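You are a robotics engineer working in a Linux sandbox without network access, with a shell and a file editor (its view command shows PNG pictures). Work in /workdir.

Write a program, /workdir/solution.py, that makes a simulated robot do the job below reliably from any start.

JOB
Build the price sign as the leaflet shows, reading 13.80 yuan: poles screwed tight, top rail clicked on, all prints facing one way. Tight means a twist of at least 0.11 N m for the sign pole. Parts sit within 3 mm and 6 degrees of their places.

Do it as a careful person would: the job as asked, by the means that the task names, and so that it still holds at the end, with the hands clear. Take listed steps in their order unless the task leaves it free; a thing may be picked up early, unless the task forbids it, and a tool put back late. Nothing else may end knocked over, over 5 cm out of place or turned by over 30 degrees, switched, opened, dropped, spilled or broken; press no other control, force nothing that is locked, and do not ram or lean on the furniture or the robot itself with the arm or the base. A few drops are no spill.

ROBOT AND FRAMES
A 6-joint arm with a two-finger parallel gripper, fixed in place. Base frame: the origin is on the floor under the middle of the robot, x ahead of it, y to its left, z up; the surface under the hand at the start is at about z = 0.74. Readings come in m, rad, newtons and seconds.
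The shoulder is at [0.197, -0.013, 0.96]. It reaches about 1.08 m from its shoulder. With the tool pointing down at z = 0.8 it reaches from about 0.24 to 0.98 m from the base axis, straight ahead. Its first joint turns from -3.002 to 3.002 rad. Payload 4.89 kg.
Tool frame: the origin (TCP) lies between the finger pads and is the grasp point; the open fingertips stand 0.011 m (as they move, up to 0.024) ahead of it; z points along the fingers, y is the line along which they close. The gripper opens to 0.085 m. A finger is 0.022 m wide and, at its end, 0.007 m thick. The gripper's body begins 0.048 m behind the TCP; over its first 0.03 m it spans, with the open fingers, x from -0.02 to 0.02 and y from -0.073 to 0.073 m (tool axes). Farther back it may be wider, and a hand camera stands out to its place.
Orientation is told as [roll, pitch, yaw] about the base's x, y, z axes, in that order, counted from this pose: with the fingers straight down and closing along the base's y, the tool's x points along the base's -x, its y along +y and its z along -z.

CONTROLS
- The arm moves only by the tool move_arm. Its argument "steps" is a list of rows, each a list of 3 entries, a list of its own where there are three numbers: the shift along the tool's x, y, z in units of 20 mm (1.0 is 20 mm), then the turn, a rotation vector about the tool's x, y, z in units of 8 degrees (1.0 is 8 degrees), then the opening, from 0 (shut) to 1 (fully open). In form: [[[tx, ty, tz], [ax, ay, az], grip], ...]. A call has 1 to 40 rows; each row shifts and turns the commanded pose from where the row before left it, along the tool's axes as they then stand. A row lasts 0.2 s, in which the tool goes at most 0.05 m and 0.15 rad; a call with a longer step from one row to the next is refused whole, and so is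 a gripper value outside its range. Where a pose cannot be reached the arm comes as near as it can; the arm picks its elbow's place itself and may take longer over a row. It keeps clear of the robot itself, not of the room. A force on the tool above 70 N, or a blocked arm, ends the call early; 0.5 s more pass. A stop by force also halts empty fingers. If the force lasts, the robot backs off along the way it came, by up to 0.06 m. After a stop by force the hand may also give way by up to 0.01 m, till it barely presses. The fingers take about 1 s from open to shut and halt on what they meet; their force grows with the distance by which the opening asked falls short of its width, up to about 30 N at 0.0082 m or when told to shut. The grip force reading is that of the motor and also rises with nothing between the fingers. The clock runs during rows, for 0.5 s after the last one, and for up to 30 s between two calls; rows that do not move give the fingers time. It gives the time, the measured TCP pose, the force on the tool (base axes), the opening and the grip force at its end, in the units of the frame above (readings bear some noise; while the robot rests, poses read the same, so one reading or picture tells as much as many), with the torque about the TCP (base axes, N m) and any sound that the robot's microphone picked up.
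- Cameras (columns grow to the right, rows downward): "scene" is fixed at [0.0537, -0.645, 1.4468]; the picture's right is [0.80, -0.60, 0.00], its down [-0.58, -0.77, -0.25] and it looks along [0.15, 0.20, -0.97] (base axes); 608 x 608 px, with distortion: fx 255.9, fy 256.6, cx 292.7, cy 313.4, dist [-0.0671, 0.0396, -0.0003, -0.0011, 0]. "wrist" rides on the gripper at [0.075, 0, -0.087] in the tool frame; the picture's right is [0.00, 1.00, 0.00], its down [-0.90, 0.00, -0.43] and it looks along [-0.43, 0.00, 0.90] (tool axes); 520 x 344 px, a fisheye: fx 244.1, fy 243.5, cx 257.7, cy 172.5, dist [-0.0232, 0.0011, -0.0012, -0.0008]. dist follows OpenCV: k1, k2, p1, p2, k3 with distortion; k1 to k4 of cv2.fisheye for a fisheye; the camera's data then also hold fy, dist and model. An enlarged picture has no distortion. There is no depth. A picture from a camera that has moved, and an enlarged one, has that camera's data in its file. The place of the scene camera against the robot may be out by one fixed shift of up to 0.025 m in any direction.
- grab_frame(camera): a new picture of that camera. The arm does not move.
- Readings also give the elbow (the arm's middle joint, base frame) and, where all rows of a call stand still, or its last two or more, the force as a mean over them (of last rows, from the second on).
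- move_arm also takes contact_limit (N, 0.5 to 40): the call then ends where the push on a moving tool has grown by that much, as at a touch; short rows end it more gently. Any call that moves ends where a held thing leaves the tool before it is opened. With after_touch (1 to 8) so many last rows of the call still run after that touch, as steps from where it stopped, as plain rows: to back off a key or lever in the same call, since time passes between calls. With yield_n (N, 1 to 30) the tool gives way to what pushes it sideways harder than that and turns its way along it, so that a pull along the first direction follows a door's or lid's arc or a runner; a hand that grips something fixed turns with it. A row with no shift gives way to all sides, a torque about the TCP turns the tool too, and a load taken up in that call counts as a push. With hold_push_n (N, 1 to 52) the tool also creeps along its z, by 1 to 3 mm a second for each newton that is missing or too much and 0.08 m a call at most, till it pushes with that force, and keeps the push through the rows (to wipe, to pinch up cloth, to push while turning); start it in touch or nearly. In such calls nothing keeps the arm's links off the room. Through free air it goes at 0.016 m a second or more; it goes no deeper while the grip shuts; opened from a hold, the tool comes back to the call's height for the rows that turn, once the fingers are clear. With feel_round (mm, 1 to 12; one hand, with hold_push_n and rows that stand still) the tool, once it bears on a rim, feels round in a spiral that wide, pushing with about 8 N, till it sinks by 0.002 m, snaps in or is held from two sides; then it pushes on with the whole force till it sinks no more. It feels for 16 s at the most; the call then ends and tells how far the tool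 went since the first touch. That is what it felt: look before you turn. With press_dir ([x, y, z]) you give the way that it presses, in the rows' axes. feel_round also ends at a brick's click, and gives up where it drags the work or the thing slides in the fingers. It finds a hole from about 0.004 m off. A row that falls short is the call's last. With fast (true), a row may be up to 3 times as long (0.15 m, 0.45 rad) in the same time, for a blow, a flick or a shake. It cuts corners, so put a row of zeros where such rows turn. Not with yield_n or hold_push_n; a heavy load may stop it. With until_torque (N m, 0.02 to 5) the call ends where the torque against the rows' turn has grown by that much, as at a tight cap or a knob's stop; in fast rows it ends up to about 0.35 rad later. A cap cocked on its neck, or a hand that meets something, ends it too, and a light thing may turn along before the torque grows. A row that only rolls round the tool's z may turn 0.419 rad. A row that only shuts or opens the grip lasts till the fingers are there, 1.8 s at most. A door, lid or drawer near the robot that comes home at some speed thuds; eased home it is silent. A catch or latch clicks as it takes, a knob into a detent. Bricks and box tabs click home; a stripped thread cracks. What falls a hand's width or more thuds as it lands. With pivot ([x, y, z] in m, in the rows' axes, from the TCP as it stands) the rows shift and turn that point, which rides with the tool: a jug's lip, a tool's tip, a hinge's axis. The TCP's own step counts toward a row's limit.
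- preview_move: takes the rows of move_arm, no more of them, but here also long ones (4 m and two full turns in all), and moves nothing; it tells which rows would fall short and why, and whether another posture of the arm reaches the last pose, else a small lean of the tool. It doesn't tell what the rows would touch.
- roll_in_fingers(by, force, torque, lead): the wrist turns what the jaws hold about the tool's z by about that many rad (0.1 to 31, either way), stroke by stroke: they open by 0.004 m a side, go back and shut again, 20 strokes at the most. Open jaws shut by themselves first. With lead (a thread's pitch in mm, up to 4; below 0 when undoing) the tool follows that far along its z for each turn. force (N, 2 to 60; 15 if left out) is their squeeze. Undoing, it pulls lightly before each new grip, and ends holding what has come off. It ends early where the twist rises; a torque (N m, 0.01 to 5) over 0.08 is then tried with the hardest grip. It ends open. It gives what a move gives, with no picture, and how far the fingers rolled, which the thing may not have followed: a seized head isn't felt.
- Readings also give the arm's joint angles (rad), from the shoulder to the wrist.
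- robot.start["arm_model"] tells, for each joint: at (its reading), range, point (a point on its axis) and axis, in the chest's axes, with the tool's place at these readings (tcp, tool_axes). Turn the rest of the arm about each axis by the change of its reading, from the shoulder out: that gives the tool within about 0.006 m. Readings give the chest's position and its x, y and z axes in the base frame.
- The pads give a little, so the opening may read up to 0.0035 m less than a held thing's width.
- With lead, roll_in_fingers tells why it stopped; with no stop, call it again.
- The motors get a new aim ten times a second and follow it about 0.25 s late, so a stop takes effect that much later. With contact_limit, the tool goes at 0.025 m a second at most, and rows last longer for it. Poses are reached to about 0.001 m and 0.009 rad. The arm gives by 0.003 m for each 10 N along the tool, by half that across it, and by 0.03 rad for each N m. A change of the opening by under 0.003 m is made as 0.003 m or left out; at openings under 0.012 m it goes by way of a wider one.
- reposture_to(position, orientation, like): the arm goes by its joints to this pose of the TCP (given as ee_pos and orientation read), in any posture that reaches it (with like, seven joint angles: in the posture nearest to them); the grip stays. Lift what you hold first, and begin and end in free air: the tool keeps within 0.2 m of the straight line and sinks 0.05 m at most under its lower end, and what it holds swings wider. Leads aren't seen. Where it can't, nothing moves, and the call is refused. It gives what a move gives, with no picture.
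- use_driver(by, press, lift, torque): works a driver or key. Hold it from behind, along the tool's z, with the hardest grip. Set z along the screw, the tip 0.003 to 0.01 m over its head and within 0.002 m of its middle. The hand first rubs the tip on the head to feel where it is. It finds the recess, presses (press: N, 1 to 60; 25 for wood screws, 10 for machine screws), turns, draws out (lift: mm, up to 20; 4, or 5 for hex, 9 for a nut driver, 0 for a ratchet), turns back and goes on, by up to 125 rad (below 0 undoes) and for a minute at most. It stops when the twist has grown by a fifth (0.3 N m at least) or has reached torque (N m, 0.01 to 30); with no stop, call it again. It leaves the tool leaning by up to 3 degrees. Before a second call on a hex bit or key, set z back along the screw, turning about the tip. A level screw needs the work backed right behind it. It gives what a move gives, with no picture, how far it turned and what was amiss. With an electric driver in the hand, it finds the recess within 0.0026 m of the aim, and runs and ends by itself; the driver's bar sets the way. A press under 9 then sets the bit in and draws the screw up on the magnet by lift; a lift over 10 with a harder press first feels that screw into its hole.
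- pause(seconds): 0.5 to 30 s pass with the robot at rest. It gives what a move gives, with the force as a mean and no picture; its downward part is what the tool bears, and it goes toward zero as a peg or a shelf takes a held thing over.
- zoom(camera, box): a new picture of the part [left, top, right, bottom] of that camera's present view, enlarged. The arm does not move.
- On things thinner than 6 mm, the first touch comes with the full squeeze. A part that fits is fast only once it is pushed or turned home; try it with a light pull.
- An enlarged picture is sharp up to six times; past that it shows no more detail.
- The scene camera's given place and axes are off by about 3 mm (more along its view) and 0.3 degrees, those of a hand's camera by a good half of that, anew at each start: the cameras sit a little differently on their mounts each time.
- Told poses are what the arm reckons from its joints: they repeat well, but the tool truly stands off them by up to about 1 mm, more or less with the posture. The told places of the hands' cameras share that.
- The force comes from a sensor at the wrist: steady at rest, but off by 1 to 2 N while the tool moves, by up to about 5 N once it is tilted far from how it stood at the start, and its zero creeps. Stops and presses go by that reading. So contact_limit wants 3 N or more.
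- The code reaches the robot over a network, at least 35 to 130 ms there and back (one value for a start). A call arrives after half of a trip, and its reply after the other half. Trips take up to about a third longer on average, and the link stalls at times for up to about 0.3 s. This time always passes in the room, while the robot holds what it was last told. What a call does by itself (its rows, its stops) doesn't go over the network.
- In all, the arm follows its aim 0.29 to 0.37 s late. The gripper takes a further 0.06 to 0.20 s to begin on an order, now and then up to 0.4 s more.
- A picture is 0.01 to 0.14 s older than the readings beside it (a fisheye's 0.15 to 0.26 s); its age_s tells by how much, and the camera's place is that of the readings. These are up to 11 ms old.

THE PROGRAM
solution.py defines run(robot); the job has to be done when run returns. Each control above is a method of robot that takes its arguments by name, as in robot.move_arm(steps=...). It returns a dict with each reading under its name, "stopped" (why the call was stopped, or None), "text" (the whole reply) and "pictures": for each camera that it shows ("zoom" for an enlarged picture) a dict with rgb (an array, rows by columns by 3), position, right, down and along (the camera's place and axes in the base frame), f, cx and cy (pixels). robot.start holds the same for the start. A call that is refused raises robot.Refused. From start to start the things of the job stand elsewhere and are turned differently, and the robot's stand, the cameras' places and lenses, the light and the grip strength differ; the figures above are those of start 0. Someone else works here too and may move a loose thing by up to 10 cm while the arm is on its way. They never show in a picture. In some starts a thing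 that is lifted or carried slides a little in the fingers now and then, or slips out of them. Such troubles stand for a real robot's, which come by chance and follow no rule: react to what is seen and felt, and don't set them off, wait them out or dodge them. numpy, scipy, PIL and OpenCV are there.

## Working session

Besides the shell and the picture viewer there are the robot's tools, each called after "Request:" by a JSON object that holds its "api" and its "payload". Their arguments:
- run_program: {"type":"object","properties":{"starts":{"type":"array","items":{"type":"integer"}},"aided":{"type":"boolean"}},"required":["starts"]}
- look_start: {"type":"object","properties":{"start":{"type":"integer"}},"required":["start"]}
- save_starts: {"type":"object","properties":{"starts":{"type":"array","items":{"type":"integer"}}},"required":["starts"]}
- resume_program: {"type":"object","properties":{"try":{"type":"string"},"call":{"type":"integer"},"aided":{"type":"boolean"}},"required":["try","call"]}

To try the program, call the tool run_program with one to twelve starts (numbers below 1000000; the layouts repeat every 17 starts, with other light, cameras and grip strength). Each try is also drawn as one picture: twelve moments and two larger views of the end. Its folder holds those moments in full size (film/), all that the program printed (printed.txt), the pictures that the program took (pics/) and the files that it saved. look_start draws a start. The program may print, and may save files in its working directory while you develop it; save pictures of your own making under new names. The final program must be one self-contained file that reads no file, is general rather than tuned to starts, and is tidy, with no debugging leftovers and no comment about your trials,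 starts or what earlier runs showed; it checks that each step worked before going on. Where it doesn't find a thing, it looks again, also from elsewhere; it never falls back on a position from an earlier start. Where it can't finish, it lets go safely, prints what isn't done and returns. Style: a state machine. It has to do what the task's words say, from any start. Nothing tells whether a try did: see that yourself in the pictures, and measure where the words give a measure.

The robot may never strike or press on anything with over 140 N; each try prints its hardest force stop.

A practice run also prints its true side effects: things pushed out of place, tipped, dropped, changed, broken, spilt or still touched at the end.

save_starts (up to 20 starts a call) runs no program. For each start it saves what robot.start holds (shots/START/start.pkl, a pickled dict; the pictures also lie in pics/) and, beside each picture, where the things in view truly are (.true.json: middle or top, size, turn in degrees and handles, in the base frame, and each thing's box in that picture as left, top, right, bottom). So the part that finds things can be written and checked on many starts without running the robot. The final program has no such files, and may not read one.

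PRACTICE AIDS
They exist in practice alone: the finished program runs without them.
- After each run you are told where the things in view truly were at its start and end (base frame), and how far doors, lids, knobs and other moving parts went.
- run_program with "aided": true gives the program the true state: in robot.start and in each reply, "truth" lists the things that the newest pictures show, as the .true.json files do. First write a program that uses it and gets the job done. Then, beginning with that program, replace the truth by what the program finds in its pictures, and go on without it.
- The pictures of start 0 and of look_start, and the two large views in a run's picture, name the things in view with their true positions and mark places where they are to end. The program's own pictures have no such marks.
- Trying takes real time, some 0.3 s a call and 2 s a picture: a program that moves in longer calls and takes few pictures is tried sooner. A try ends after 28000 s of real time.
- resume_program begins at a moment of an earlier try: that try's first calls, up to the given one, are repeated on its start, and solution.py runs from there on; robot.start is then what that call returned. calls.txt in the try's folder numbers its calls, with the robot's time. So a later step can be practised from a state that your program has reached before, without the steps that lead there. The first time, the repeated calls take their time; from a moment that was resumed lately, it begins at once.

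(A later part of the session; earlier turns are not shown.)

View /workdir/pics/m.png

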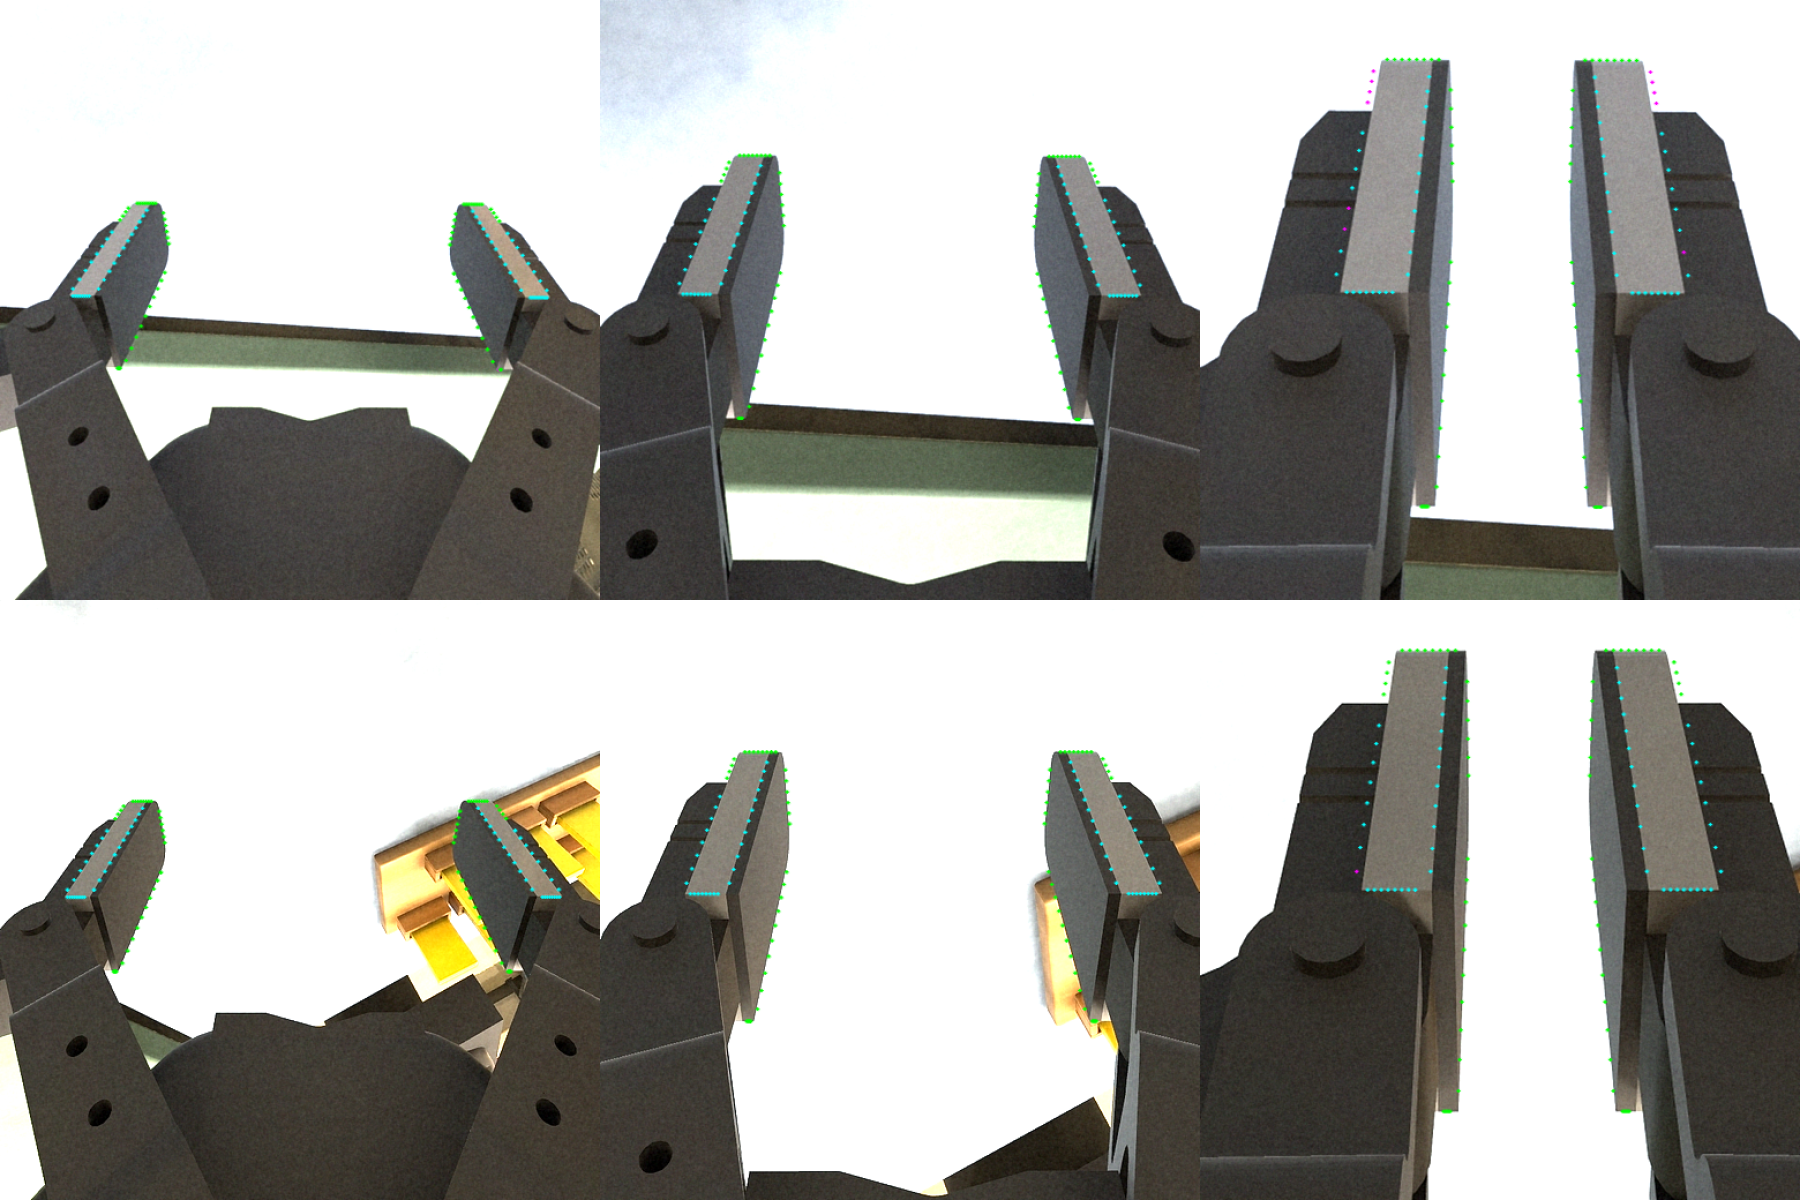

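```bash
cd /workdir && ls -la . src dev && cat src/a_geom.py src/b_shapes.py
```

```text
.:
total 88
drwxr-xr-x  9 agent agent  4096 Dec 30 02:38 .
drwxr-xr-x 22 root  root   4096 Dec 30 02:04 ..
drwxr-xr-x  2 agent agent  4096 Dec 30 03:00 __pycache__
drwxr-xr-x  2 agent agent  4096 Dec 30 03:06 dev
drwxr-xr-x  2 agent agent  4096 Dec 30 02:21 pics
drwxr-xr-x 36 agent agent  4096 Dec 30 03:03 runs
drwxr-xr-x 39 agent agent  4096 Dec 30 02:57 shots
-rw-r--r--  1 agent agent 49201 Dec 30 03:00 solution.py
drwxr-xr-x  2 agent agent  4096 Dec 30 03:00 src
drwxr-xr-x  3 agent agent  4096 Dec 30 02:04 start0

dev:
total 96
drwxr-xr-x 2 agent agent 4096 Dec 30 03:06 .
drwxr-xr-x 9 agent agent 4096 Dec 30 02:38 ..
-rw-r--r-- 1 agent agent  796 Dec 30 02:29 dims.py
-rw-r--r-- 1 agent agent 3027 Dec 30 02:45 e1.py
-rw-r--r-- 1 agent agent  878 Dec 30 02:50 e2.py
-rw-r--r-- 1 agent agent 1277 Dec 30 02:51 e3.py
-rw-r--r-- 1 agent agent  555 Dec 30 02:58 e4.py
-rw-r--r-- 1 agent agent 2375 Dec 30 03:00 e5.py
-rw-r--r-- 1 agent agent 5543 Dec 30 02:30 fitdims.py
-rw-r--r-- 1 agent agent 2450 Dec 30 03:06 lib.py
-rw-r--r-- 1 agent agent  898 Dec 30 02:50 log.py
-rwxr-xr-x 1 agent agent   83 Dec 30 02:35 mk.sh
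-rw-r--r-- 1 agent agent  510 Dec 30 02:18 mont.py
-rw-r--r-- 1 agent agent 2119 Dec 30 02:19 mover.py
-rw-r--r-- 1 agent agent 1773 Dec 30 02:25 pics.py
-rw-r--r-- 1 agent agent 1311 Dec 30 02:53 t_cal.py
-rw-r--r-- 1 agent agent 1367 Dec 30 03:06 t_pad.py
-rw-r--r-- 1 agent agent 1147 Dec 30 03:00 truth.py
-rw-r--r-- 1 agent agent 1559 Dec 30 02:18 x1.py
-rw-r--r-- 1 agent agent 1697 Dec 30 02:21 x2.py
-rw-r--r-- 1 agent agent 1568 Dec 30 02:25 x3.py
-rw-r--r-- 1 agent agent  868 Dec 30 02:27 x4.py
-rw-r--r-- 1 agent agent  965 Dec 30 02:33 x5.py

src:
total 68
drwxr-xr-x 2 agent agent  4096 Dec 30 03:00 .
drwxr-xr-x 9 agent agent  4096 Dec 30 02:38 ..
-rw-r--r-- 1 agent agent  4405 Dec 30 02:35 a_geom.py
-rw-r--r-- 1 agent agent  9308 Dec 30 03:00 b_shapes.py
-rw-r--r-- 1 agent agent  3617 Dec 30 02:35 c_parts.py
-rw-r--r-- 1 agent agent 15512 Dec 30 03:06 d_vision.py
-rw-r--r-- 1 agent agent  6255 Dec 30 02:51 e_world.py
-rw-r--r-- 1 agent agent  3025 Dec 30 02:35 f_arm.py
-rw-r--r-- 1 agent agent  3448 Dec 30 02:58 g_eyes.py
-rw-r--r-- 1 agent agent  2361 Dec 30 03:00 h_table.py
import functools
import itertools
import math

import cv2
import numpy as np
from scipy.spatial import cKDTree
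from scipy.spatial.transform import Rotation

MM = 1e-3
DEG = math.pi / 180
EX, EY, EZ = np.eye(3)
DOWN = np.diag([-1.0, 1.0, -1.0])


# ---------------------------------------------------------------- geometry

def unit(v):
    v = np.asarray(v, float)
    return v / max(np.linalg.norm(v), 1e-12)


def turn(v):
    return cv2.Rodrigues(np.asarray(v, float))[0]


def turn_vector(R):
    return Rotation.from_matrix(R).as_rotvec()


def pose(R=None, p=(0, 0, 0)):
    T = np.eye(4)
    if R is not None:
        T[:3, :3] = R
    T[:3, 3] = p
    return T


def flat(x, y, z, yaw):
    return pose(turn(EZ * yaw), (x, y, z))


def inv(T):
    return pose(T[:3, :3].T, -T[:3, :3].T @ T[:3, 3])


def apply(T, pts):
    return np.asarray(pts, float) @ T[:3, :3].T + T[:3, 3]


def shifted(T, d):
    return pose(T[:3, :3], T[:3, 3] + d)


def axes(z, y):
    """Rotation whose z axis is z and whose y axis is as near to y as can be."""
    z = unit(z)
    x = unit(np.cross(y, z))
    return np.column_stack([x, np.cross(z, x), z])


def heading(v):
    return math.atan2(v[1], v[0])


def level(a):
    return np.array([math.cos(a), math.sin(a), 0.0])


def wrap(a):
    return (a + math.pi) % (2 * math.pi) - math.pi


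def apart(A, B):
    """Distance and angle between two poses."""
    c = (np.trace(A[:3, :3].T @ B[:3, :3]) - 1) / 2
    return float(np.linalg.norm(A[:3, 3] - B[:3, 3])), math.acos(min(1.0, max(-1.0, c)))


def between(A, B, s):
    R = A[:3, :3] @ turn(s * turn_vector(A[:3, :3].T @ B[:3, :3]))
    return pose(R, A[:3, 3] + s * (B[:3, 3] - A[:3, 3]))


class Kinematics:
    """Closed-form kinematics of the arm, elbow up, with the lengths taken from its model."""

    def __init__(self, start):
        model = start["arm_model"]
        pts = np.array(model["point"])
        ax = np.array(model["axis"])
        self.origin = np.array(start["chest position"]) + pts[0]
        left = ax[1]

        def span(a, b):
            d = b - a
            return float(np.linalg.norm(d - left * (d @ left)))

        self.upper = span(pts[1], pts[3])
        self.fore = span(pts[3], pts[4])
        self.side = float((pts[5] - pts[0]) @ left)
        self.knuckle = float((pts[5] - pts[6]) @ ax[5])
        self.hand = float((np.array(model["tcp"]) - pts[5]) @ ax[6])
        self.limits = np.array(model["range"])[[0, 1, 3, 4, 5, 6]]

    def joints(self, T):
        """Joint angles for a tool pose, or None when it is out of reach."""
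        z = T[:3, 2]
        w = T[:3, 3] - self.hand * z - self.origin
        r = math.hypot(w[0], w[1])
        if r <= self.side:
            return None
        q0 = wrap(heading(w) - math.asin(self.side / r))
        ahead, left = level(q0), level(q0 + math.pi / 2)
        za, zl = z @ ahead, z @ left
        pitch = math.atan2(-za, -z[2])
        q4 = math.acos(min(1.0, max(-1.0, zl)))
        link = ahead * math.cos(pitch) - EZ * math.sin(pitch)
        e = w - self.knuckle * link
        a, h = e @ ahead, e[2]
        c = (a * a + h * h - self.upper ** 2 - self.fore ** 2) / (2 * self.upper * self.fore)
        if abs(c) > 1:
            return None
        q2 = math.acos(c)
        q1 = math.atan2(a, h) - math.atan2(self.fore * math.sin(q2), self.upper + self.fore * c)
        q5 = math.atan2(link @ T[:3, 1], -link @ T[:3, 0])
        return np.array([q0, q1, q2, q1 + q2 - pitch, q4, q5])

    def chain(self, q):
        """Elbow, the three wrist points and the tool pose at these joint angles."""
        ahead, left = level(q[0]), level(q[0] + math.pi / 2)
        elbow = self.origin + self.upper * (ahead * math.sin(q[1]) + EZ * math.cos(q[1]))
        first = elbow + self.fore * (ahead * math.sin(q[1] + q[2]) + EZ * math.cos(q[1] + q[2]))
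        second = first + self.side * left
        pitch = q[1] + q[2] - q[3]
        link = ahead * math.cos(pitch) - EZ * math.sin(pitch)
        third = second + self.knuckle * link
        z = left * math.cos(q[4]) - (ahead * math.sin(pitch) + EZ * math.cos(pitch)) * math.sin(q[4])
        across = np.cross(link, z)
        x = -link * math.cos(q[5]) + across * math.sin(q[5])
        R = np.column_stack([x, np.cross(z, x), z])
        return elbow, first, second, third, pose(R, third + self.hand * z)

    def tool(self, q):
        return self.chain(q)[4]


# ---------------------------------------------------------------- shapes

def box_corners(lo, hi):
    pick = np.array(list(itertools.product((False, True), repeat=3)))
    return np.where(pick, np.asarray(hi)[..., None, :], np.asarray(lo)[..., None, :]).reshape(-1, 3)


class Shape:
    """A part made of boxes and upright rods (given in mm), with sample points along its edges.

    box: (x0, x1, y0, y1, z0, z1, bevel); rod: (x, y, radius, z0, z1, bevel); ring: (x, y, radius, z);
    plate: (outline in x and z, half thickness).
    """

    def __init__(self, colour, boxes=(), rods=(), rings=(), plate=None, step=3.0):
        self.colour = colour
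        self.step = step * MM
        self.boxes = np.array(boxes, float).reshape(-1, 7) * MM
        self.rods = np.array(rods, float).reshape(-1, 6) * MM
        self.rings = np.array(rings, float).reshape(-1, 4) * MM
        self.plate = None if plate is None else (np.array(plate[0], float) * MM, plate[1] * MM)
        self.lo, self.hi = self.boxes[:, 0:6:2], self.boxes[:, 1:6:2]
        self.samples = self._sample_edges()
        self.low, self.high = self.samples[0].min(0), self.samples[0].max(0)
        self.middle = (self.low + self.high) / 2
        self.radius = float(np.linalg.norm(self.high - self.low)) / 2

    def _spread(self, a, b):
        n = max(1, int(round(abs(b - a) / self.step + 0.21)))
        return a + (b - a) * (np.arange(n) + 0.5) / n

    def corners(self):
        return box_corners(self.low, self.high)

    def skin(self):
        """Points all over the surface, about two steps apart."""
        out = [self.samples[0]]
        for lo, hi in zip(self.lo, self.hi):
            for k in range(3):
                for face in (lo[k], hi[k]):
                    grid = [[face] if i == k else self._spread(lo[i], hi[i])[::2] for i in range(3)]
                    out.append(np.stack(np.meshgrid(*grid), -1).reshape(-1, 3))
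        for x, y, r, z0, z1, _ in self.rods:
            a, z = np.meshgrid(np.arange(12) * math.pi / 6, self._spread(z0, z1))
            out.append(np.stack([x + r * np.cos(a), y + r * np.sin(a), z], -1).reshape(-1, 3))
        if self.plate is not None:
            outline, mid = self.plate[0], self.plate[0].mean(0)
            out += [np.insert(mid + k * (outline - mid), 1, 0, axis=1) for k in (0.2, 0.45, 0.7)]
        pts = np.vstack(out)
        return pts[np.unique(np.round(pts / self.step).astype(int), axis=0, return_index=True)[1]]

    def blocks(self):
        """Lower and upper corners of boxes that together enclose the shape."""
        lo = [self.lo] + [[(x - r, y - r, z0)] for x, y, r, z0, _, _ in self.rods]
        hi = [self.hi] + [[(x + r, y + r, z1)] for x, y, r, _, z1, _ in self.rods]
        if self.plate is not None:
            lo.append([np.insert(self.plate[0].min(0), 1, -self.plate[1])])
            hi.append([np.insert(self.plate[0].max(0), 1, self.plate[1])])
        return np.vstack(lo), np.vstack(hi)

    def hulls(self):
        """Corner points of the convex pieces, and where in that list each piece ends."""
        pieces = [box_corners(lo, hi) for lo, hi in zip(self.lo, self.hi)]
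        a = np.arange(24) * math.pi / 6
        for x, y, r, z0, z1, _ in self.rods:
            pieces.append(np.column_stack([x + r * np.cos(a), y + r * np.sin(a), np.repeat((z0, z1), 12)]))
        if self.plate is not None:
            outline, half = self.plate
            smooth = (outline + np.roll(outline, 1, 0)) / 2
            pieces.append(np.vstack([np.insert(smooth, 1, y, axis=1) for y in (-half, half)]))
        return np.vstack(pieces), np.cumsum([len(p) for p in pieces])[:-1]

    def _sample_edges(self):
        """Points, tangents, outward directions and bevels."""
        out = []
        for lo, hi, bevel in zip(self.lo, self.hi, self.boxes[:, 6]):
            for k in range(3):
                i, j = (k + 1) % 3, (k + 2) % 3
                for si in (-1, 1):
                    for sj in (-1, 1):
                        for s in self._spread(lo[k], hi[k]):
                            p, n = np.zeros(3), np.zeros(3)
                            p[k], p[i], p[j] = s, (hi if si > 0 else lo)[i], (hi if sj > 0 else lo)[j]
                            n[i], n[j] = si, sj
                            out.append([*p, *np.eye(3)[k], *n, bevel])
        circles = [(x, y, r, z, side, bevel) for x, y, r, z0, z1, bevel in self.rods
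                   for z, side in ((z0, -1), (z1, 1))]
        circles += [(x, y, r, z, 0, -1.0) for x, y, r, z in self.rings]
        for x, y, r, z, side, bevel in circles:
            n = 20 if r > 6 * MM else 12
            for a in np.arange(n) * 2 * math.pi / n:
                c, s = math.cos(a), math.sin(a)
                out.append([x + r * c, y + r * s, z, -s, c, 0, c, s, side, bevel])
        if self.plate is not None:
            outline, half = self.plate
            for a, b in zip(outline, np.roll(outline, -1, 0)):
                t = unit(b - a)
                for side in (-1, 1):
                    for s in (0.2, 0.4, 0.6, 0.8):
                        p = a + s * (b - a)
                        out.append([p[0], side * half, p[1], t[0], 0, t[1], t[1], side, -t[0], 0])
        out = np.array(out)
        return out[:, :3], out[:, 3:6], out[:, 6:9], out[:, 9]

    def edges(self, eye):
        """Edge samples as seen from the eye: points, tangents, and which of them are rims of holes."""
        p, t, n, bevel = self.samples
        rim = bevel < 0
        r = np.maximum(bevel, 0)[:, None]
        ray = p - eye
        m = np.cross(t, ray)
        m /= np.maximum(np.linalg.norm(m, axis=1, keepdims=True), 1e-9)
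        mean = n / np.linalg.norm(n, axis=1, keepdims=True)
        c = np.sum(m * mean, axis=1, keepdims=True)
        p = p - r * n + r * np.where(np.abs(c) > 0.707, m * np.sign(c), mean)
        more = []
        for x, y, rad, z0, z1, _ in self.rods:
            d = eye[:2] - (x, y)
            dist = math.hypot(*d)
            if dist > rad * 1.05:
                zs = self._spread(z0, z1)
                for side in (-1, 1):
                    a = heading(d) + side * math.acos(rad / dist)
                    more += [(x + rad * math.cos(a), y + rad * math.sin(a), z) for z in zs]
        if more:
            p = np.vstack([p, more])
            t = np.vstack([t, np.tile(EZ, (len(more), 1))])
            rim = np.concatenate([rim, np.zeros(len(more), bool)])
        return p, t, rim

    def cast(self, eye, rays):
        """How far along each ray the shape is first met (inf if never), and the normal there."""
        n = len(rays)
        best, normal = np.full(n, np.inf), np.zeros((n, 3))
        d = np.where(np.abs(rays) < 1e-12, 1e-12, rays)
        index = np.arange(n)

        def offer(t, ok, nrm):
            ok = ok & (t > 0) & (t < best)
            best[ok] = t[ok]
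            normal[ok] = np.broadcast_to(nrm, (n, 3))[ok]

        if len(self.boxes):
            a, b = (self.lo - eye)[None] / d[:, None], (self.hi - eye)[None] / d[:, None]
            near = np.minimum(a, b)
            enter, leave = near.max(2), np.maximum(a, b).min(2)
            enter[(enter > leave) | (enter <= 0)] = np.inf
            k = enter.argmin(1)
            face = near[index, k].argmax(1)
            offer(enter[index, k], np.ones(n, bool), -np.eye(3)[face] * np.sign(d))
        for x, y, r, z0, z1, _ in self.rods:
            o = eye[:2] - (x, y)
            aa, bb = np.sum(d[:, :2] ** 2, 1), d[:, :2] @ o
            root = bb * bb - aa * (o @ o - r * r)
            t = (-bb - np.sqrt(np.maximum(root, 0))) / aa
            z = eye[2] + t * d[:, 2]
            side = np.column_stack([(o + t[:, None] * d[:, :2]) / r, np.zeros(n)])
            offer(t, (root > 0) & (z > z0) & (z < z1), side)
            for zc, s in ((z0, -1), (z1, 1)):
                t = (zc - eye[2]) / d[:, 2]
                offer(t, np.sum((o + t[:, None] * d[:, :2]) ** 2, 1) < r * r, s * EZ)
        if self.plate is not None:
            outline, half = self.plate
            a, b = outline, np.roll(outline, -1, 0)
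            t = (math.copysign(half, eye[1]) - eye[1]) / d[:, 1]
            q = (eye + t[:, None] * d)[:, [0, 2]]
            rise = np.where(b[:, 1] == a[:, 1], 1e-12, b[:, 1] - a[:, 1])
            cross = (((a[:, 1] > q[:, 1:]) != (b[:, 1] > q[:, 1:]))
                     & (q[:, :1] < a[:, 0] + (q[:, 1:] - a[:, 1]) * (b[:, 0] - a[:, 0]) / rise))
            offer(t, cross.sum(1) % 2 == 1, math.copysign(1, eye[1]) * EY)
            along = b - a
            out = np.column_stack([along[:, 1], -along[:, 0]])
            den = d[:, [0, 2]] @ out.T
            t = np.sum((a - eye[[0, 2]]) * out, 1) / np.where(np.abs(den) < 1e-15, 1e-15, den)
            q = eye + t[..., None] * d[:, None]
            s = np.sum((q[..., [0, 2]] - a) * along, 2) / np.sum(along ** 2, 1)
            t = np.where((s >= 0) & (s <= 1) & (np.abs(q[..., 1]) < half) & (t > 0), t, np.inf)
            k = t.argmin(1)
            out /= np.linalg.norm(out, axis=1, keepdims=True)
            offer(t[index, k], np.ones(n, bool), np.column_stack([out[k, 0], np.zeros(n), out[k, 1]]))
        return best, normal
```

```bash
cd /workdir && cat src/c_parts.py src/d_vision.py
```

```text
# Every part has x along the sign, its printed side towards -y, and its origin under its middle.
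TABLE = 0.74
PRICE = "Y1380"
STUDS = (-70, 70)
SLOTS = (-87.1, -46.1, -5.1, 46.1, 87.1)
POCKETS = [(x, -40) for x in (-81, -27, 27, 81)] + [(x, 40) for x in (-54, 0, 54)]


def frame_shape():
    boxes = [(-122, 122, -14, 14, 0, 15.6, 0.3), (-108, 108, 4.5, 8.6, 15.6, 55.6, 0.8)]
    for s in (-1, 1):
        boxes += [(*sorted((s * 108.1, s * 122)), -7.9, 7.9, 15.6, 75.6, 0.3),
                  (*sorted((s * 102.4, s * 108.1)), -7.4, -4.5, 15.6, 55.6, 0.8),
                  (*sorted((s * 105.7, s * 108.1)), -4.5, 4.5, 15.6, 55.6, 0.8)]
    for x, web, lip in ((-66.6, 2, 5.1), (-25.6, 2, 5.1), (20.5, 7, 10.1), (66.6, 2, 5.1)):
        boxes += [(x - web, x + web, -4.5, 4.5, 15.6, 55.6, 0.8), (x - lip, x + lip, -7.4, -4.5, 15.6, 55.6, 0.8)]
    return Shape("red", boxes, [(x, 0, 3.5, 75.6, 84, 1.5) for x in (-115, 115)])


def rail_shape():
    boxes = [(-122, 122, -11, 11, 0, 10.8, 0.3), (-106.5, 63, 2.6, 6.1, 10.8, 23.8, 0.8),
             (-106.5, 63, -6.1, -2.6, 10.8, 23.8, 0.8), (-106.5, -102.5, -2.6, 2.6, 10.8, 23.8, 0.8),
             (59, 63, -2.6, 2.6, 10.8, 23.8, 0.8)]
    return Shape("red", boxes, [(92, 0, 9, 10.8, 30.7, 0.3)],
                 [(92, 0, 5.1, 30.7), (-115, 0, 4.1, 10.8), (115, 0, 4.1, 10.8)])


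def star_shape():
    a, r = np.arange(24) * math.pi / 12, np.tile((31, 23), 12)
    return Shape("orange", rods=[(0, 0, 4, 0, 36, 0.5)], step=2,
                 plate=(np.column_stack([r * np.cos(a), 57.8 + r * np.sin(a)]), 2))


def pocket(x, y, long, wide, top):
    return [(x - long - 4, x + long + 4, y + s * (wide + 1.5) - 1.5, y + s * (wide + 1.5) + 1.5, 12, top, 0.8)
            for s in (-1, 1)] + [(x + s * (long + 2) - 2, x + s * (long + 2) + 2, y - wide, y + wide, 12, top, 0.8)
                                 for s in (-1, 1)]


@functools.lru_cache(maxsize=None)
def hand_shape(gap_mm):
    """The gripper with its camera, in tool axes."""
    g, tip = gap_mm / 2, finger_tip(gap_mm * MM) / MM
    steps = [(11, g, g + 7, tip - 38, tip), (9, g + 7, g + 13, tip - 40, tip - 9),
             (15, g, g + 34, tip - 58, tip - 38), (20, 0.7 * g, max(g + 34, 0.6 * g + 50), tip - 75, tip - 56),
             (20, 0, 0.3 * g + 63, -105, -48)]
    boxes = [(-x, x, *sorted((s * y0, s * y1)), z0, z1, 0) for x, y0, y1, z0, z1 in steps for s in (-1, 1)]
    boxes += [(-38, 38, -38, 38, -150, -78, 0), (-58, -38, -18, 18, -127, -80, 0)]
    return Shape("hand", boxes, step=30)


def finger_tip(gap):
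    """How far the fingertips stand ahead of the TCP at an opening."""
    return math.sqrt(0.0575 ** 2 - (gap / 2 - 0.0055) ** 2) - 0.033


BASE = Shape("grey", [(-105, 105, -45, 45, 0, 12, 0.8)], [(x, 0, 4, 12, 24, 1.7) for x in STUDS])
POLE = Shape("grey", rods=[(0, 0, 10, 0, 72, 0.5), (0, 0, 4, 72, 84, 1.0)], step=2)
FRAME = frame_shape()
TILE = Shape("yellow", [(-18, 18, -4, 4, 0, 58, 1.0)], step=2)
RAIL = rail_shape()
CARD = Shape("grey", [(-80, 80, -2, 2, 0, 60, 0.2)])
STAR = star_shape()
TILE_HOLDER = Shape("wood", [(-115, 115, -60, 60, 0, 12, 1.0)]
                    + [b for x, y in POCKETS for b in pocket(x, y, 19.5, 5.5, 28)])
CARD_HOLDER = Shape("wood", [(-135, 135, -45, 45, 0, 12, 1.0)] + pocket(-40, 25, 81.5, 3.5, 24),
                    [(90, -12, 10.5, 12, 32, 0.5), (-100, -23, 3.5, 12, 22, 0.5), (-30, -23, 3.5, 12, 22, 0.5)])
LEAFLET = Shape("paper", [(-212, 212, -99 + 0.5 * z, 99 - 0.18 * z, z, z + 19, 0) for z in range(0, 266, 19)], step=10)
HAND_CAMERA = (np.array([[0.036, -0.016, -0.135]]), np.array([[0.104, 0.016, -0.08]]))


# ---------------------------------------------------------------- pictures

def rise(x, a, b):
    return np.clip((x - a) / (b - a), 0, 1)


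def chroma(rgb):
    """Red and blue against green, as logarithms."""
    log = np.log(rgb + 6.0)
    return log[..., 0] - log[..., 1], log[..., 2] - log[..., 1]


def fill(mask, shape, pixels):
    """Paint a shape into a mask, given the pixels of its hull points."""
    for piece in np.split(np.round(pixels * 8).astype(np.int32), shape.hulls[1]):
        piece = piece[piece[:, 0] > -7e4]
        if len(piece) > 2:
            cv2.fillConvexPoly(mask, cv2.convexHull(piece), 1, cv2.LINE_4, 3)
    return mask


class Camera:
    """What has been learnt about the camera: the correction to its told pose and the table's tint."""

    def __init__(self):
        self.fix = np.eye(4)
        self.tint = np.zeros(2)


class View:
    """One picture with its geometry. hand is the gripper as it stood, for what it hides."""

    def __init__(self, picture, camera):
        self.camera = camera
        self.tool, self.gap, self.hand = None, None, []
        self.rgb = picture["rgb"]
        self.smooth = cv2.GaussianBlur(self.rgb.astype(np.float32), (0, 0), 0.8)
        u, _, vt = np.linalg.svd(np.column_stack([picture[k] for k in ("right", "down", "along")]))
        self.told = pose(u @ vt, picture["position"])
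        self.focal = np.array([picture["f"], picture.get("fy", picture["f"])])
        self.centre = np.array([picture["cx"], picture["cy"]])
        self.fisheye = picture["dist"] if picture.get("model") == "fisheye" else None
        self.size = np.array(self.rgb.shape[1::-1])

    @property
    def pose(self):
        return self.told @ self.camera.fix

    def project(self, pts):
        return self.pixels(apply(inv(self.pose), pts))

    def pixels(self, c):
        """Pixels of points given in the camera's own axes; far outside for what it cannot see."""
        xy = c[..., :2] / np.maximum(c[..., 2:], 1e-6)
        r = np.linalg.norm(xy, axis=-1, keepdims=True) + 1e-9
        if self.fisheye is not None:
            a, k = np.arctan(r), self.fisheye
            xy = xy * a * (1 + k[0] * a ** 2 + k[1] * a ** 4 + k[2] * a ** 6 + k[3] * a ** 8) / r
        return np.where((c[..., 2:] > 1e-3) & (r < 1.75), xy * self.focal + self.centre, -1e4)

    def within(self, uv, rim=0):
        return np.all((uv >= rim) & (uv <= self.size - 1 - rim), -1)

    def colours(self, uv):
        uv = np.ascontiguousarray(uv, np.float32)
        return cv2.remap(self.smooth, uv, None, cv2.INTER_LINEAR, borderMode=cv2.BORDER_REPLICATE)

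    def cover(self, things, grow=2):
        """The pixels that these things and the hand take up."""
        mask = np.zeros(self.size[::-1], np.uint8)
        for thing in list(things) + self.hand:
            fill(mask, thing.shape, self.project(apply(thing.T, thing.shape.hulls[0])))
        return cv2.dilate(mask, np.ones((2 * grow + 1,) * 2, np.uint8))

    def brightness(self):
        """How bright the table is in this picture."""
        rgb = self.smooth[::4, ::4]
        bare = self.likeness(rgb, "table") > 0.8
        return float(np.percentile(rgb[..., 1][bare], 60) if bare.mean() > 0.02 else np.median(rgb[..., 1]))

    def bareness(self, rgb):
        """How much these pixels look like the table outside deep shadow."""
        return self.likeness(rgb, "table") * rise(rgb[..., 1] / self.brightness, 0.3, 0.55)

    def likeness(self, rgb, colour):
        """How much these pixels look like a colour, from 0 to 1, judged against the table's tint."""
        red, blue = chroma(rgb)
        red, blue = red - self.camera.tint[0], blue - self.camera.tint[1]
        if colour == "red":
            return rise(red + 0.5 * blue, 0.45, 0.8)
        if colour == "orange":
            return rise(red, 0.52, 0.68) * rise(-blue - 0.6 * red, 0.0, 0.25)
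        if colour == "yellow":
            return rise(-blue - 2.2 * red, 0.1, 0.4) * rise(-blue, 0.4, 0.7)
        if colour == "wood":
            return rise(-blue, 0.3, 0.42) * rise(-blue - 2.2 * red, 0.4, 0.1) * rise(red, 0.68, 0.52)
        if colour == "table":
            return rise(np.hypot(red, blue), 0.11, 0.05)
        return rise(red - blue, 0.06, 0.16) * rise(red, 0.36, 0.26) * rise(-blue, 0.5, 0.38)


class Thing:
    """A shape at a pose."""

    def __init__(self, shape, T):
        self.shape, self.T = shape, T

    def cast(self, eye, rays):
        R = self.T[:3, :3]
        return self.shape.cast((eye - self.T[:3, 3]) @ R, rays @ R)

    @property
    def middle(self):
        return apply(self.T, self.shape.middle)


class Edges:
    """The edges of a thing that a view should show, and the search for them in the picture."""

    OUTLINE, CREASE, RIM = range(3)

    def __init__(self, thing, view, others=()):
        self.view, self.colour = view, thing.shape.colour
        eye = view.pose[:3, 3]
        p, t, rim = thing.shape.edges(apply(inv(thing.T), eye))
        w, t = apply(thing.T, p), t @ thing.T[:3, :3].T
        dist = np.linalg.norm(w - eye, axis=1)
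        ray = (w - eye) / dist[:, None]
        side = np.cross(t, ray)
        size = np.linalg.norm(side, axis=1)
        keep = view.within(view.project(w), 4) & (size > 0.2)
        keep[keep] = thing.cast(eye, ray[keep])[0] > dist[keep] - 2.0 * MM
        p, w, rim, dist, ray, side = (a[keep] for a in (p, w, rim, dist, ray, side / np.maximum(size, 1e-9)[:, None]))
        n = len(p)
        aside = (w + side * (0.8 * MM * np.array([1, -1]))[:, None, None]).reshape(-1, 3) - eye
        aside /= np.linalg.norm(aside, axis=1, keepdims=True)
        depth, normal = thing.cast(eye, aside)
        depth, normal = depth.reshape(2, n), normal.reshape(2, n, 3)
        hit = np.isfinite(depth)
        outline = hit[0] != hit[1]
        jump = np.abs(np.diff(np.where(hit, depth, 0), axis=0))[0] > 6 * MM
        crease = hit[0] & hit[1] & (jump | (np.sum(normal[0] * normal[1], 1) < 0.6))
        side = side * np.where(hit[0] & ~hit[1], -1.0, 1.0)[:, None]
        keep = outline | crease | rim
        near = w + side * 1.5 * MM - eye
        near /= np.linalg.norm(near, axis=1, keepdims=True)
        for other in list(others) + view.hand:
            to = other.middle - eye
            if n and np.linalg.norm(to - ray * (ray @ to)[:, None], axis=1).min() < other.shape.radius + 3 * MM:
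                behind = other.cast(eye, near)[0]
                keep &= (behind > dist - 0.5 * MM) & (other.cast(eye, ray)[0] > dist - 0.5 * MM)
                if other.shape.colour == self.colour:
                    keep &= ~(outline & np.isfinite(behind))
        self.local, self.side = p[keep], side[keep]
        self.kind = np.where(rim, self.RIM, np.where(outline, self.OUTLINE, self.CREASE))[keep]

    def search(self, T, reach, creases):
        """Find each edge within reach (m). Gives local points, found pixels, pixel normals, weights, kinds."""
        view = self.view
        use = np.ones(len(self.kind), bool) if creases else self.kind == self.OUTLINE
        if not use.any():
            return np.zeros((0, 3)), np.zeros((0, 2)), np.zeros((0, 2)), np.zeros(0), np.zeros(0, int)
        p, kind = self.local[use], self.kind[use]
        w = apply(T, p)
        uv = view.project(w)
        ray = w - view.pose[:3, 3]
        tangent = view.project(w + 0.1 * MM * np.cross(ray / np.linalg.norm(ray, axis=1, keepdims=True),
                                                       self.side[use])) - uv
        tangent /= np.maximum(np.linalg.norm(tangent, axis=1, keepdims=True), 1e-9)
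        normal = tangent[:, ::-1] * (1, -1)
        out = np.sum((view.project(w + MM * self.side[use]) - uv) * normal, 1)
        normal *= np.where(out < 0, -1, 1)[:, None]
        scale = float(np.median(np.abs(out))) / MM
        span = max(2.0, reach * scale)
        pad = int(np.clip(0.7 * MM * scale, 2, 4))
        half = int(span) + pad + 2
        s = np.arange(-half, half + 1)
        line = uv[:, None] + s[None, :, None] * normal[:, None]
        wide = float(np.clip(0.6 * MM * scale, 0.7, 3))
        rgb = sum(view.colours(line + k * wide * tangent[:, None]) for k in (-1, 0, 1)) / 3
        slope = np.zeros(rgb.shape[:2])
        slope[:, 1:-1] = np.linalg.norm(rgb[:, 2:] - rgb[:, :-2], axis=2)
        contrast = slope / (np.linalg.norm(rgb, axis=2) + 30)
        grey = self.colour == "grey"
        like = 1 - view.bareness(rgb) if grey else view.likeness(rgb, self.colour)
        inner, outer = np.roll(like, pad, 1), np.roll(like, -pad, 1)
        border = np.clip(1.6 * (inner - outer), 0.4 if grey else 0, 1)
        sure = np.clip(contrast / 0.06, 0, 1) * np.where((kind == self.OUTLINE)[:, None], border,
                                                         1.0 if grey else np.maximum(inner, outer))
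        sure *= 0.75 + 0.25 * slope / (slope.max(1, keepdims=True) + 1e-6)
        peak = (slope >= np.roll(slope, 1, 1)) & (slope > np.roll(slope, -1, 1)) & (np.abs(s) <= span)
        score = sure * peak * view.within(line) * np.exp(-0.6 * (s / span) ** 2)
        k = np.clip(score.argmax(1), 1, len(s) - 2)
        i = np.arange(len(p))
        a, b, c = slope[i, k - 1], slope[i, k], slope[i, k + 1]
        offset = s[k] + np.clip(0.5 * (a - c) / np.minimum(a - 2 * b + c, -1e-6), -0.5, 0.5)
        weight = np.where(score[i, k] > 0.2, sure[i, k], 0) * np.where(kind == self.CREASE, 0.3, 1.0)
        return p, uv + offset[:, None] * normal, normal, weight, kind


class PadEdges(Edges):
    """The edges of the two finger pads, in tool axes."""

    def __init__(self, view):
        self.view, self.colour = view, "grey"
        g, tip = view.gap / 2 / MM + PAD["inset"], finger_tip(view.gap) / MM + PAD["tip"]
        w, back, thick, skin, r = PAD["half"], tip - PAD["long"], PAD["thick"], PAD["skin"], PAD["round"]
        eye = apply(inv(view.tool), view.pose[:3, 3]) / MM
        out = unit([tip - r - eye[2], 0, eye[0] - w + r]) * r + (w - r, 0, tip - r)
        lines = [((-w, g, back + 2), (-w, g, tip - r - 2), (0, -1, 0), 10, self.OUTLINE),
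                 ((r + 1 - w, g, tip), (w - r - 1, g, tip), (0, -1, 1), 6, self.OUTLINE),
                 ((out[0], g + 1, out[2]), (out[0], g + thick - 1, out[2]), (1, 0, 1), 8, self.OUTLINE),
                 ((w, g + thick, tip - 11), (w, g + thick, tip - r - 1), (0, 1, 0), 4, self.OUTLINE),
                 ((-w, g + 0.6, back), (-w, g + skin - 0.6, back), (-1, 0, -1), 5, self.OUTLINE),
                 ((w, g + skin + 1, back), (w, g + thick - 1, back), (1, 0, -1), 8, self.CREASE),
                 ((w, g + skin, back + 2), (w, g + skin, tip - r - 2), (0, 1, 0), 12, self.CREASE),
                 ((w, g + thick, back + 2), (w, g + thick, tip - 16), (0, 1, 0), 8, self.CREASE)]
        rows = [(p * flip * MM, unit(np.subtract(b, a)) * flip, np.multiply(n, flip), kind)
                for flip in ((1, 1, 1), (1, -1, 1)) for a, b, n, count, kind in lines
                for p in np.linspace(a, b, count)]
        self.local, along, outward, self.kind = map(np.array, zip(*rows))
        side = np.cross(along, self.local - eye * MM)
        side *= (np.sign(np.sum(side * outward, 1)) / np.linalg.norm(side, axis=1))[:, None]
        self.side = side @ view.tool[:3, :3].T


PAD = dict(inset=0.0, tip=0.0, half=11.0, long=37.5, thick=7.5, skin=1.9, round=4.0)


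def calibrate(views):
    """Correct the camera's told pose from pictures of the fingers. Gives the share of their outline that fits."""
    camera, prior = views[0].camera, np.diag(np.repeat((1.7 * MM, 0.003), 3) ** -2)
    for reach in np.array((5, 5, 3, 2, 1.2, 0.7, 0.5, 0.5)) * MM:
        matches = [PadEdges(v).search(v.tool, reach, reach < MM) for v in views]
        for _ in range(4):
            H, g, good = prior, -prior @ untwist(camera.fix), []
            for view, match in zip(views, matches):
                r, _, J, scale = residuals(view, view.tool, match)
                w = edge_weights(r, scale, np.sqrt(match[3]), reach) * (4 if reach < MM else 1)
                H, g = H + (J.T * w) @ J, g + (J.T * w) @ r
                good += list(((match[3] > 0) & (np.abs(r) < 0.3 * MM))[match[4] == Edges.OUTLINE])
            camera.fix = camera.fix @ twist(np.linalg.solve(H, g))
    return float(np.mean(good))


def residuals(view, T, match):
    """Misfit of matched edges in m, with its derivatives for a twist of the thing and one of the camera."""
    p, found, normal = match[:3]
    to_cam = inv(view.pose) @ T
    c = apply(to_cam, p)
    uv = view.pixels(c)
    grad = np.stack([np.sum((view.pixels(c + 1e-5 * e) - uv) * normal, 1) / 1e-5 for e in np.eye(3)], 1)
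    scale = np.maximum(np.linalg.norm(grad, axis=1), 1e-6)
    grad /= scale[:, None]
    local = grad @ to_cam[:3, :3]
    return (np.sum((found - uv) * normal, 1) / scale, np.hstack([local, np.cross(p, local)]),
            -np.hstack([grad, np.cross(c, grad)]), scale)


def twist(x):
    return pose(turn(x[3:]), x[:3])


def untwist(T):
    return np.concatenate([T[:3, 3], turn_vector(T[:3, :3])])


class Fit:
    """The pose at which a shape's edges agree best with some views, and how well they do.

    give is the expected error of the first guess, as three shifts and three turns in the shape's axes.
    With camera_give the correction to the views' camera is fitted too.
    """

    def __init__(self, shape, guess, views, give, others=(), reach=6 * MM, camera_give=None):
        self.shape, self.T, self.views = shape, guess, views
        self.guess, self.give, self.camera_give = guess, give, camera_give
        reaches = [reach]
        while reaches[-1] > 1.0 * MM:
            reaches.append(max(0.9 * MM, reaches[-1] * 0.55))
        for reach in [reaches[0]] + reaches + [reaches[-1]]:
            thing = Thing(shape, self.T)
            self.matches = [Edges(thing, v, others).search(self.T, reach, reach < 2 * MM) for v in views]
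            for _ in range(4):
                self._improve(reach)
        self.shares, self.count, total = [], 0, 0
        for view, match in zip(views, self.matches):
            r, _, _, scale = residuals(view, self.T, match)
            outline = match[4] == Edges.OUTLINE
            seen = int(np.sum(outline & (match[3] > 0) & (np.abs(r) < 0.45 * MM + 0.8 / scale)))
            self.shares.append(seen / max(outline.sum(), 1))
            self.count += seen
            total += outline.sum()
        self.share = self.count / max(total, 1)

    def _improve(self, reach):
        camera = self.views[0].camera
        give, off = list(self.give), list(untwist(inv(self.guess) @ self.T))
        if self.camera_give is not None:
            give, off = give + list(self.camera_give), off + list(untwist(camera.fix))
        H = np.diag(np.array(give, float) ** -2)
        g = -H @ off
        for view, match in zip(self.views, self.matches):
            r, J, Jc, scale = residuals(view, self.T, match)
            J = np.hstack([J, Jc])[:, :len(give)]
            w = edge_weights(r, scale, match[3], reach)
            H, g = H + (J.T * w) @ J, g + (J.T * w) @ r
        self.doubt = np.sqrt(np.diag(np.linalg.inv(H)))
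        step = np.linalg.solve(H, g)
        self.T = self.T @ twist(step[:6])
        if self.camera_give is not None:
            camera.fix = camera.fix @ twist(step[6:])


def edge_weights(r, scale, weight, reach):
    noise = 0.25 * MM + 0.5 / scale
    return weight / noise ** 2 / (1 + (r / (0.25 * reach + 0.3 / scale)) ** 2) ** 2
```

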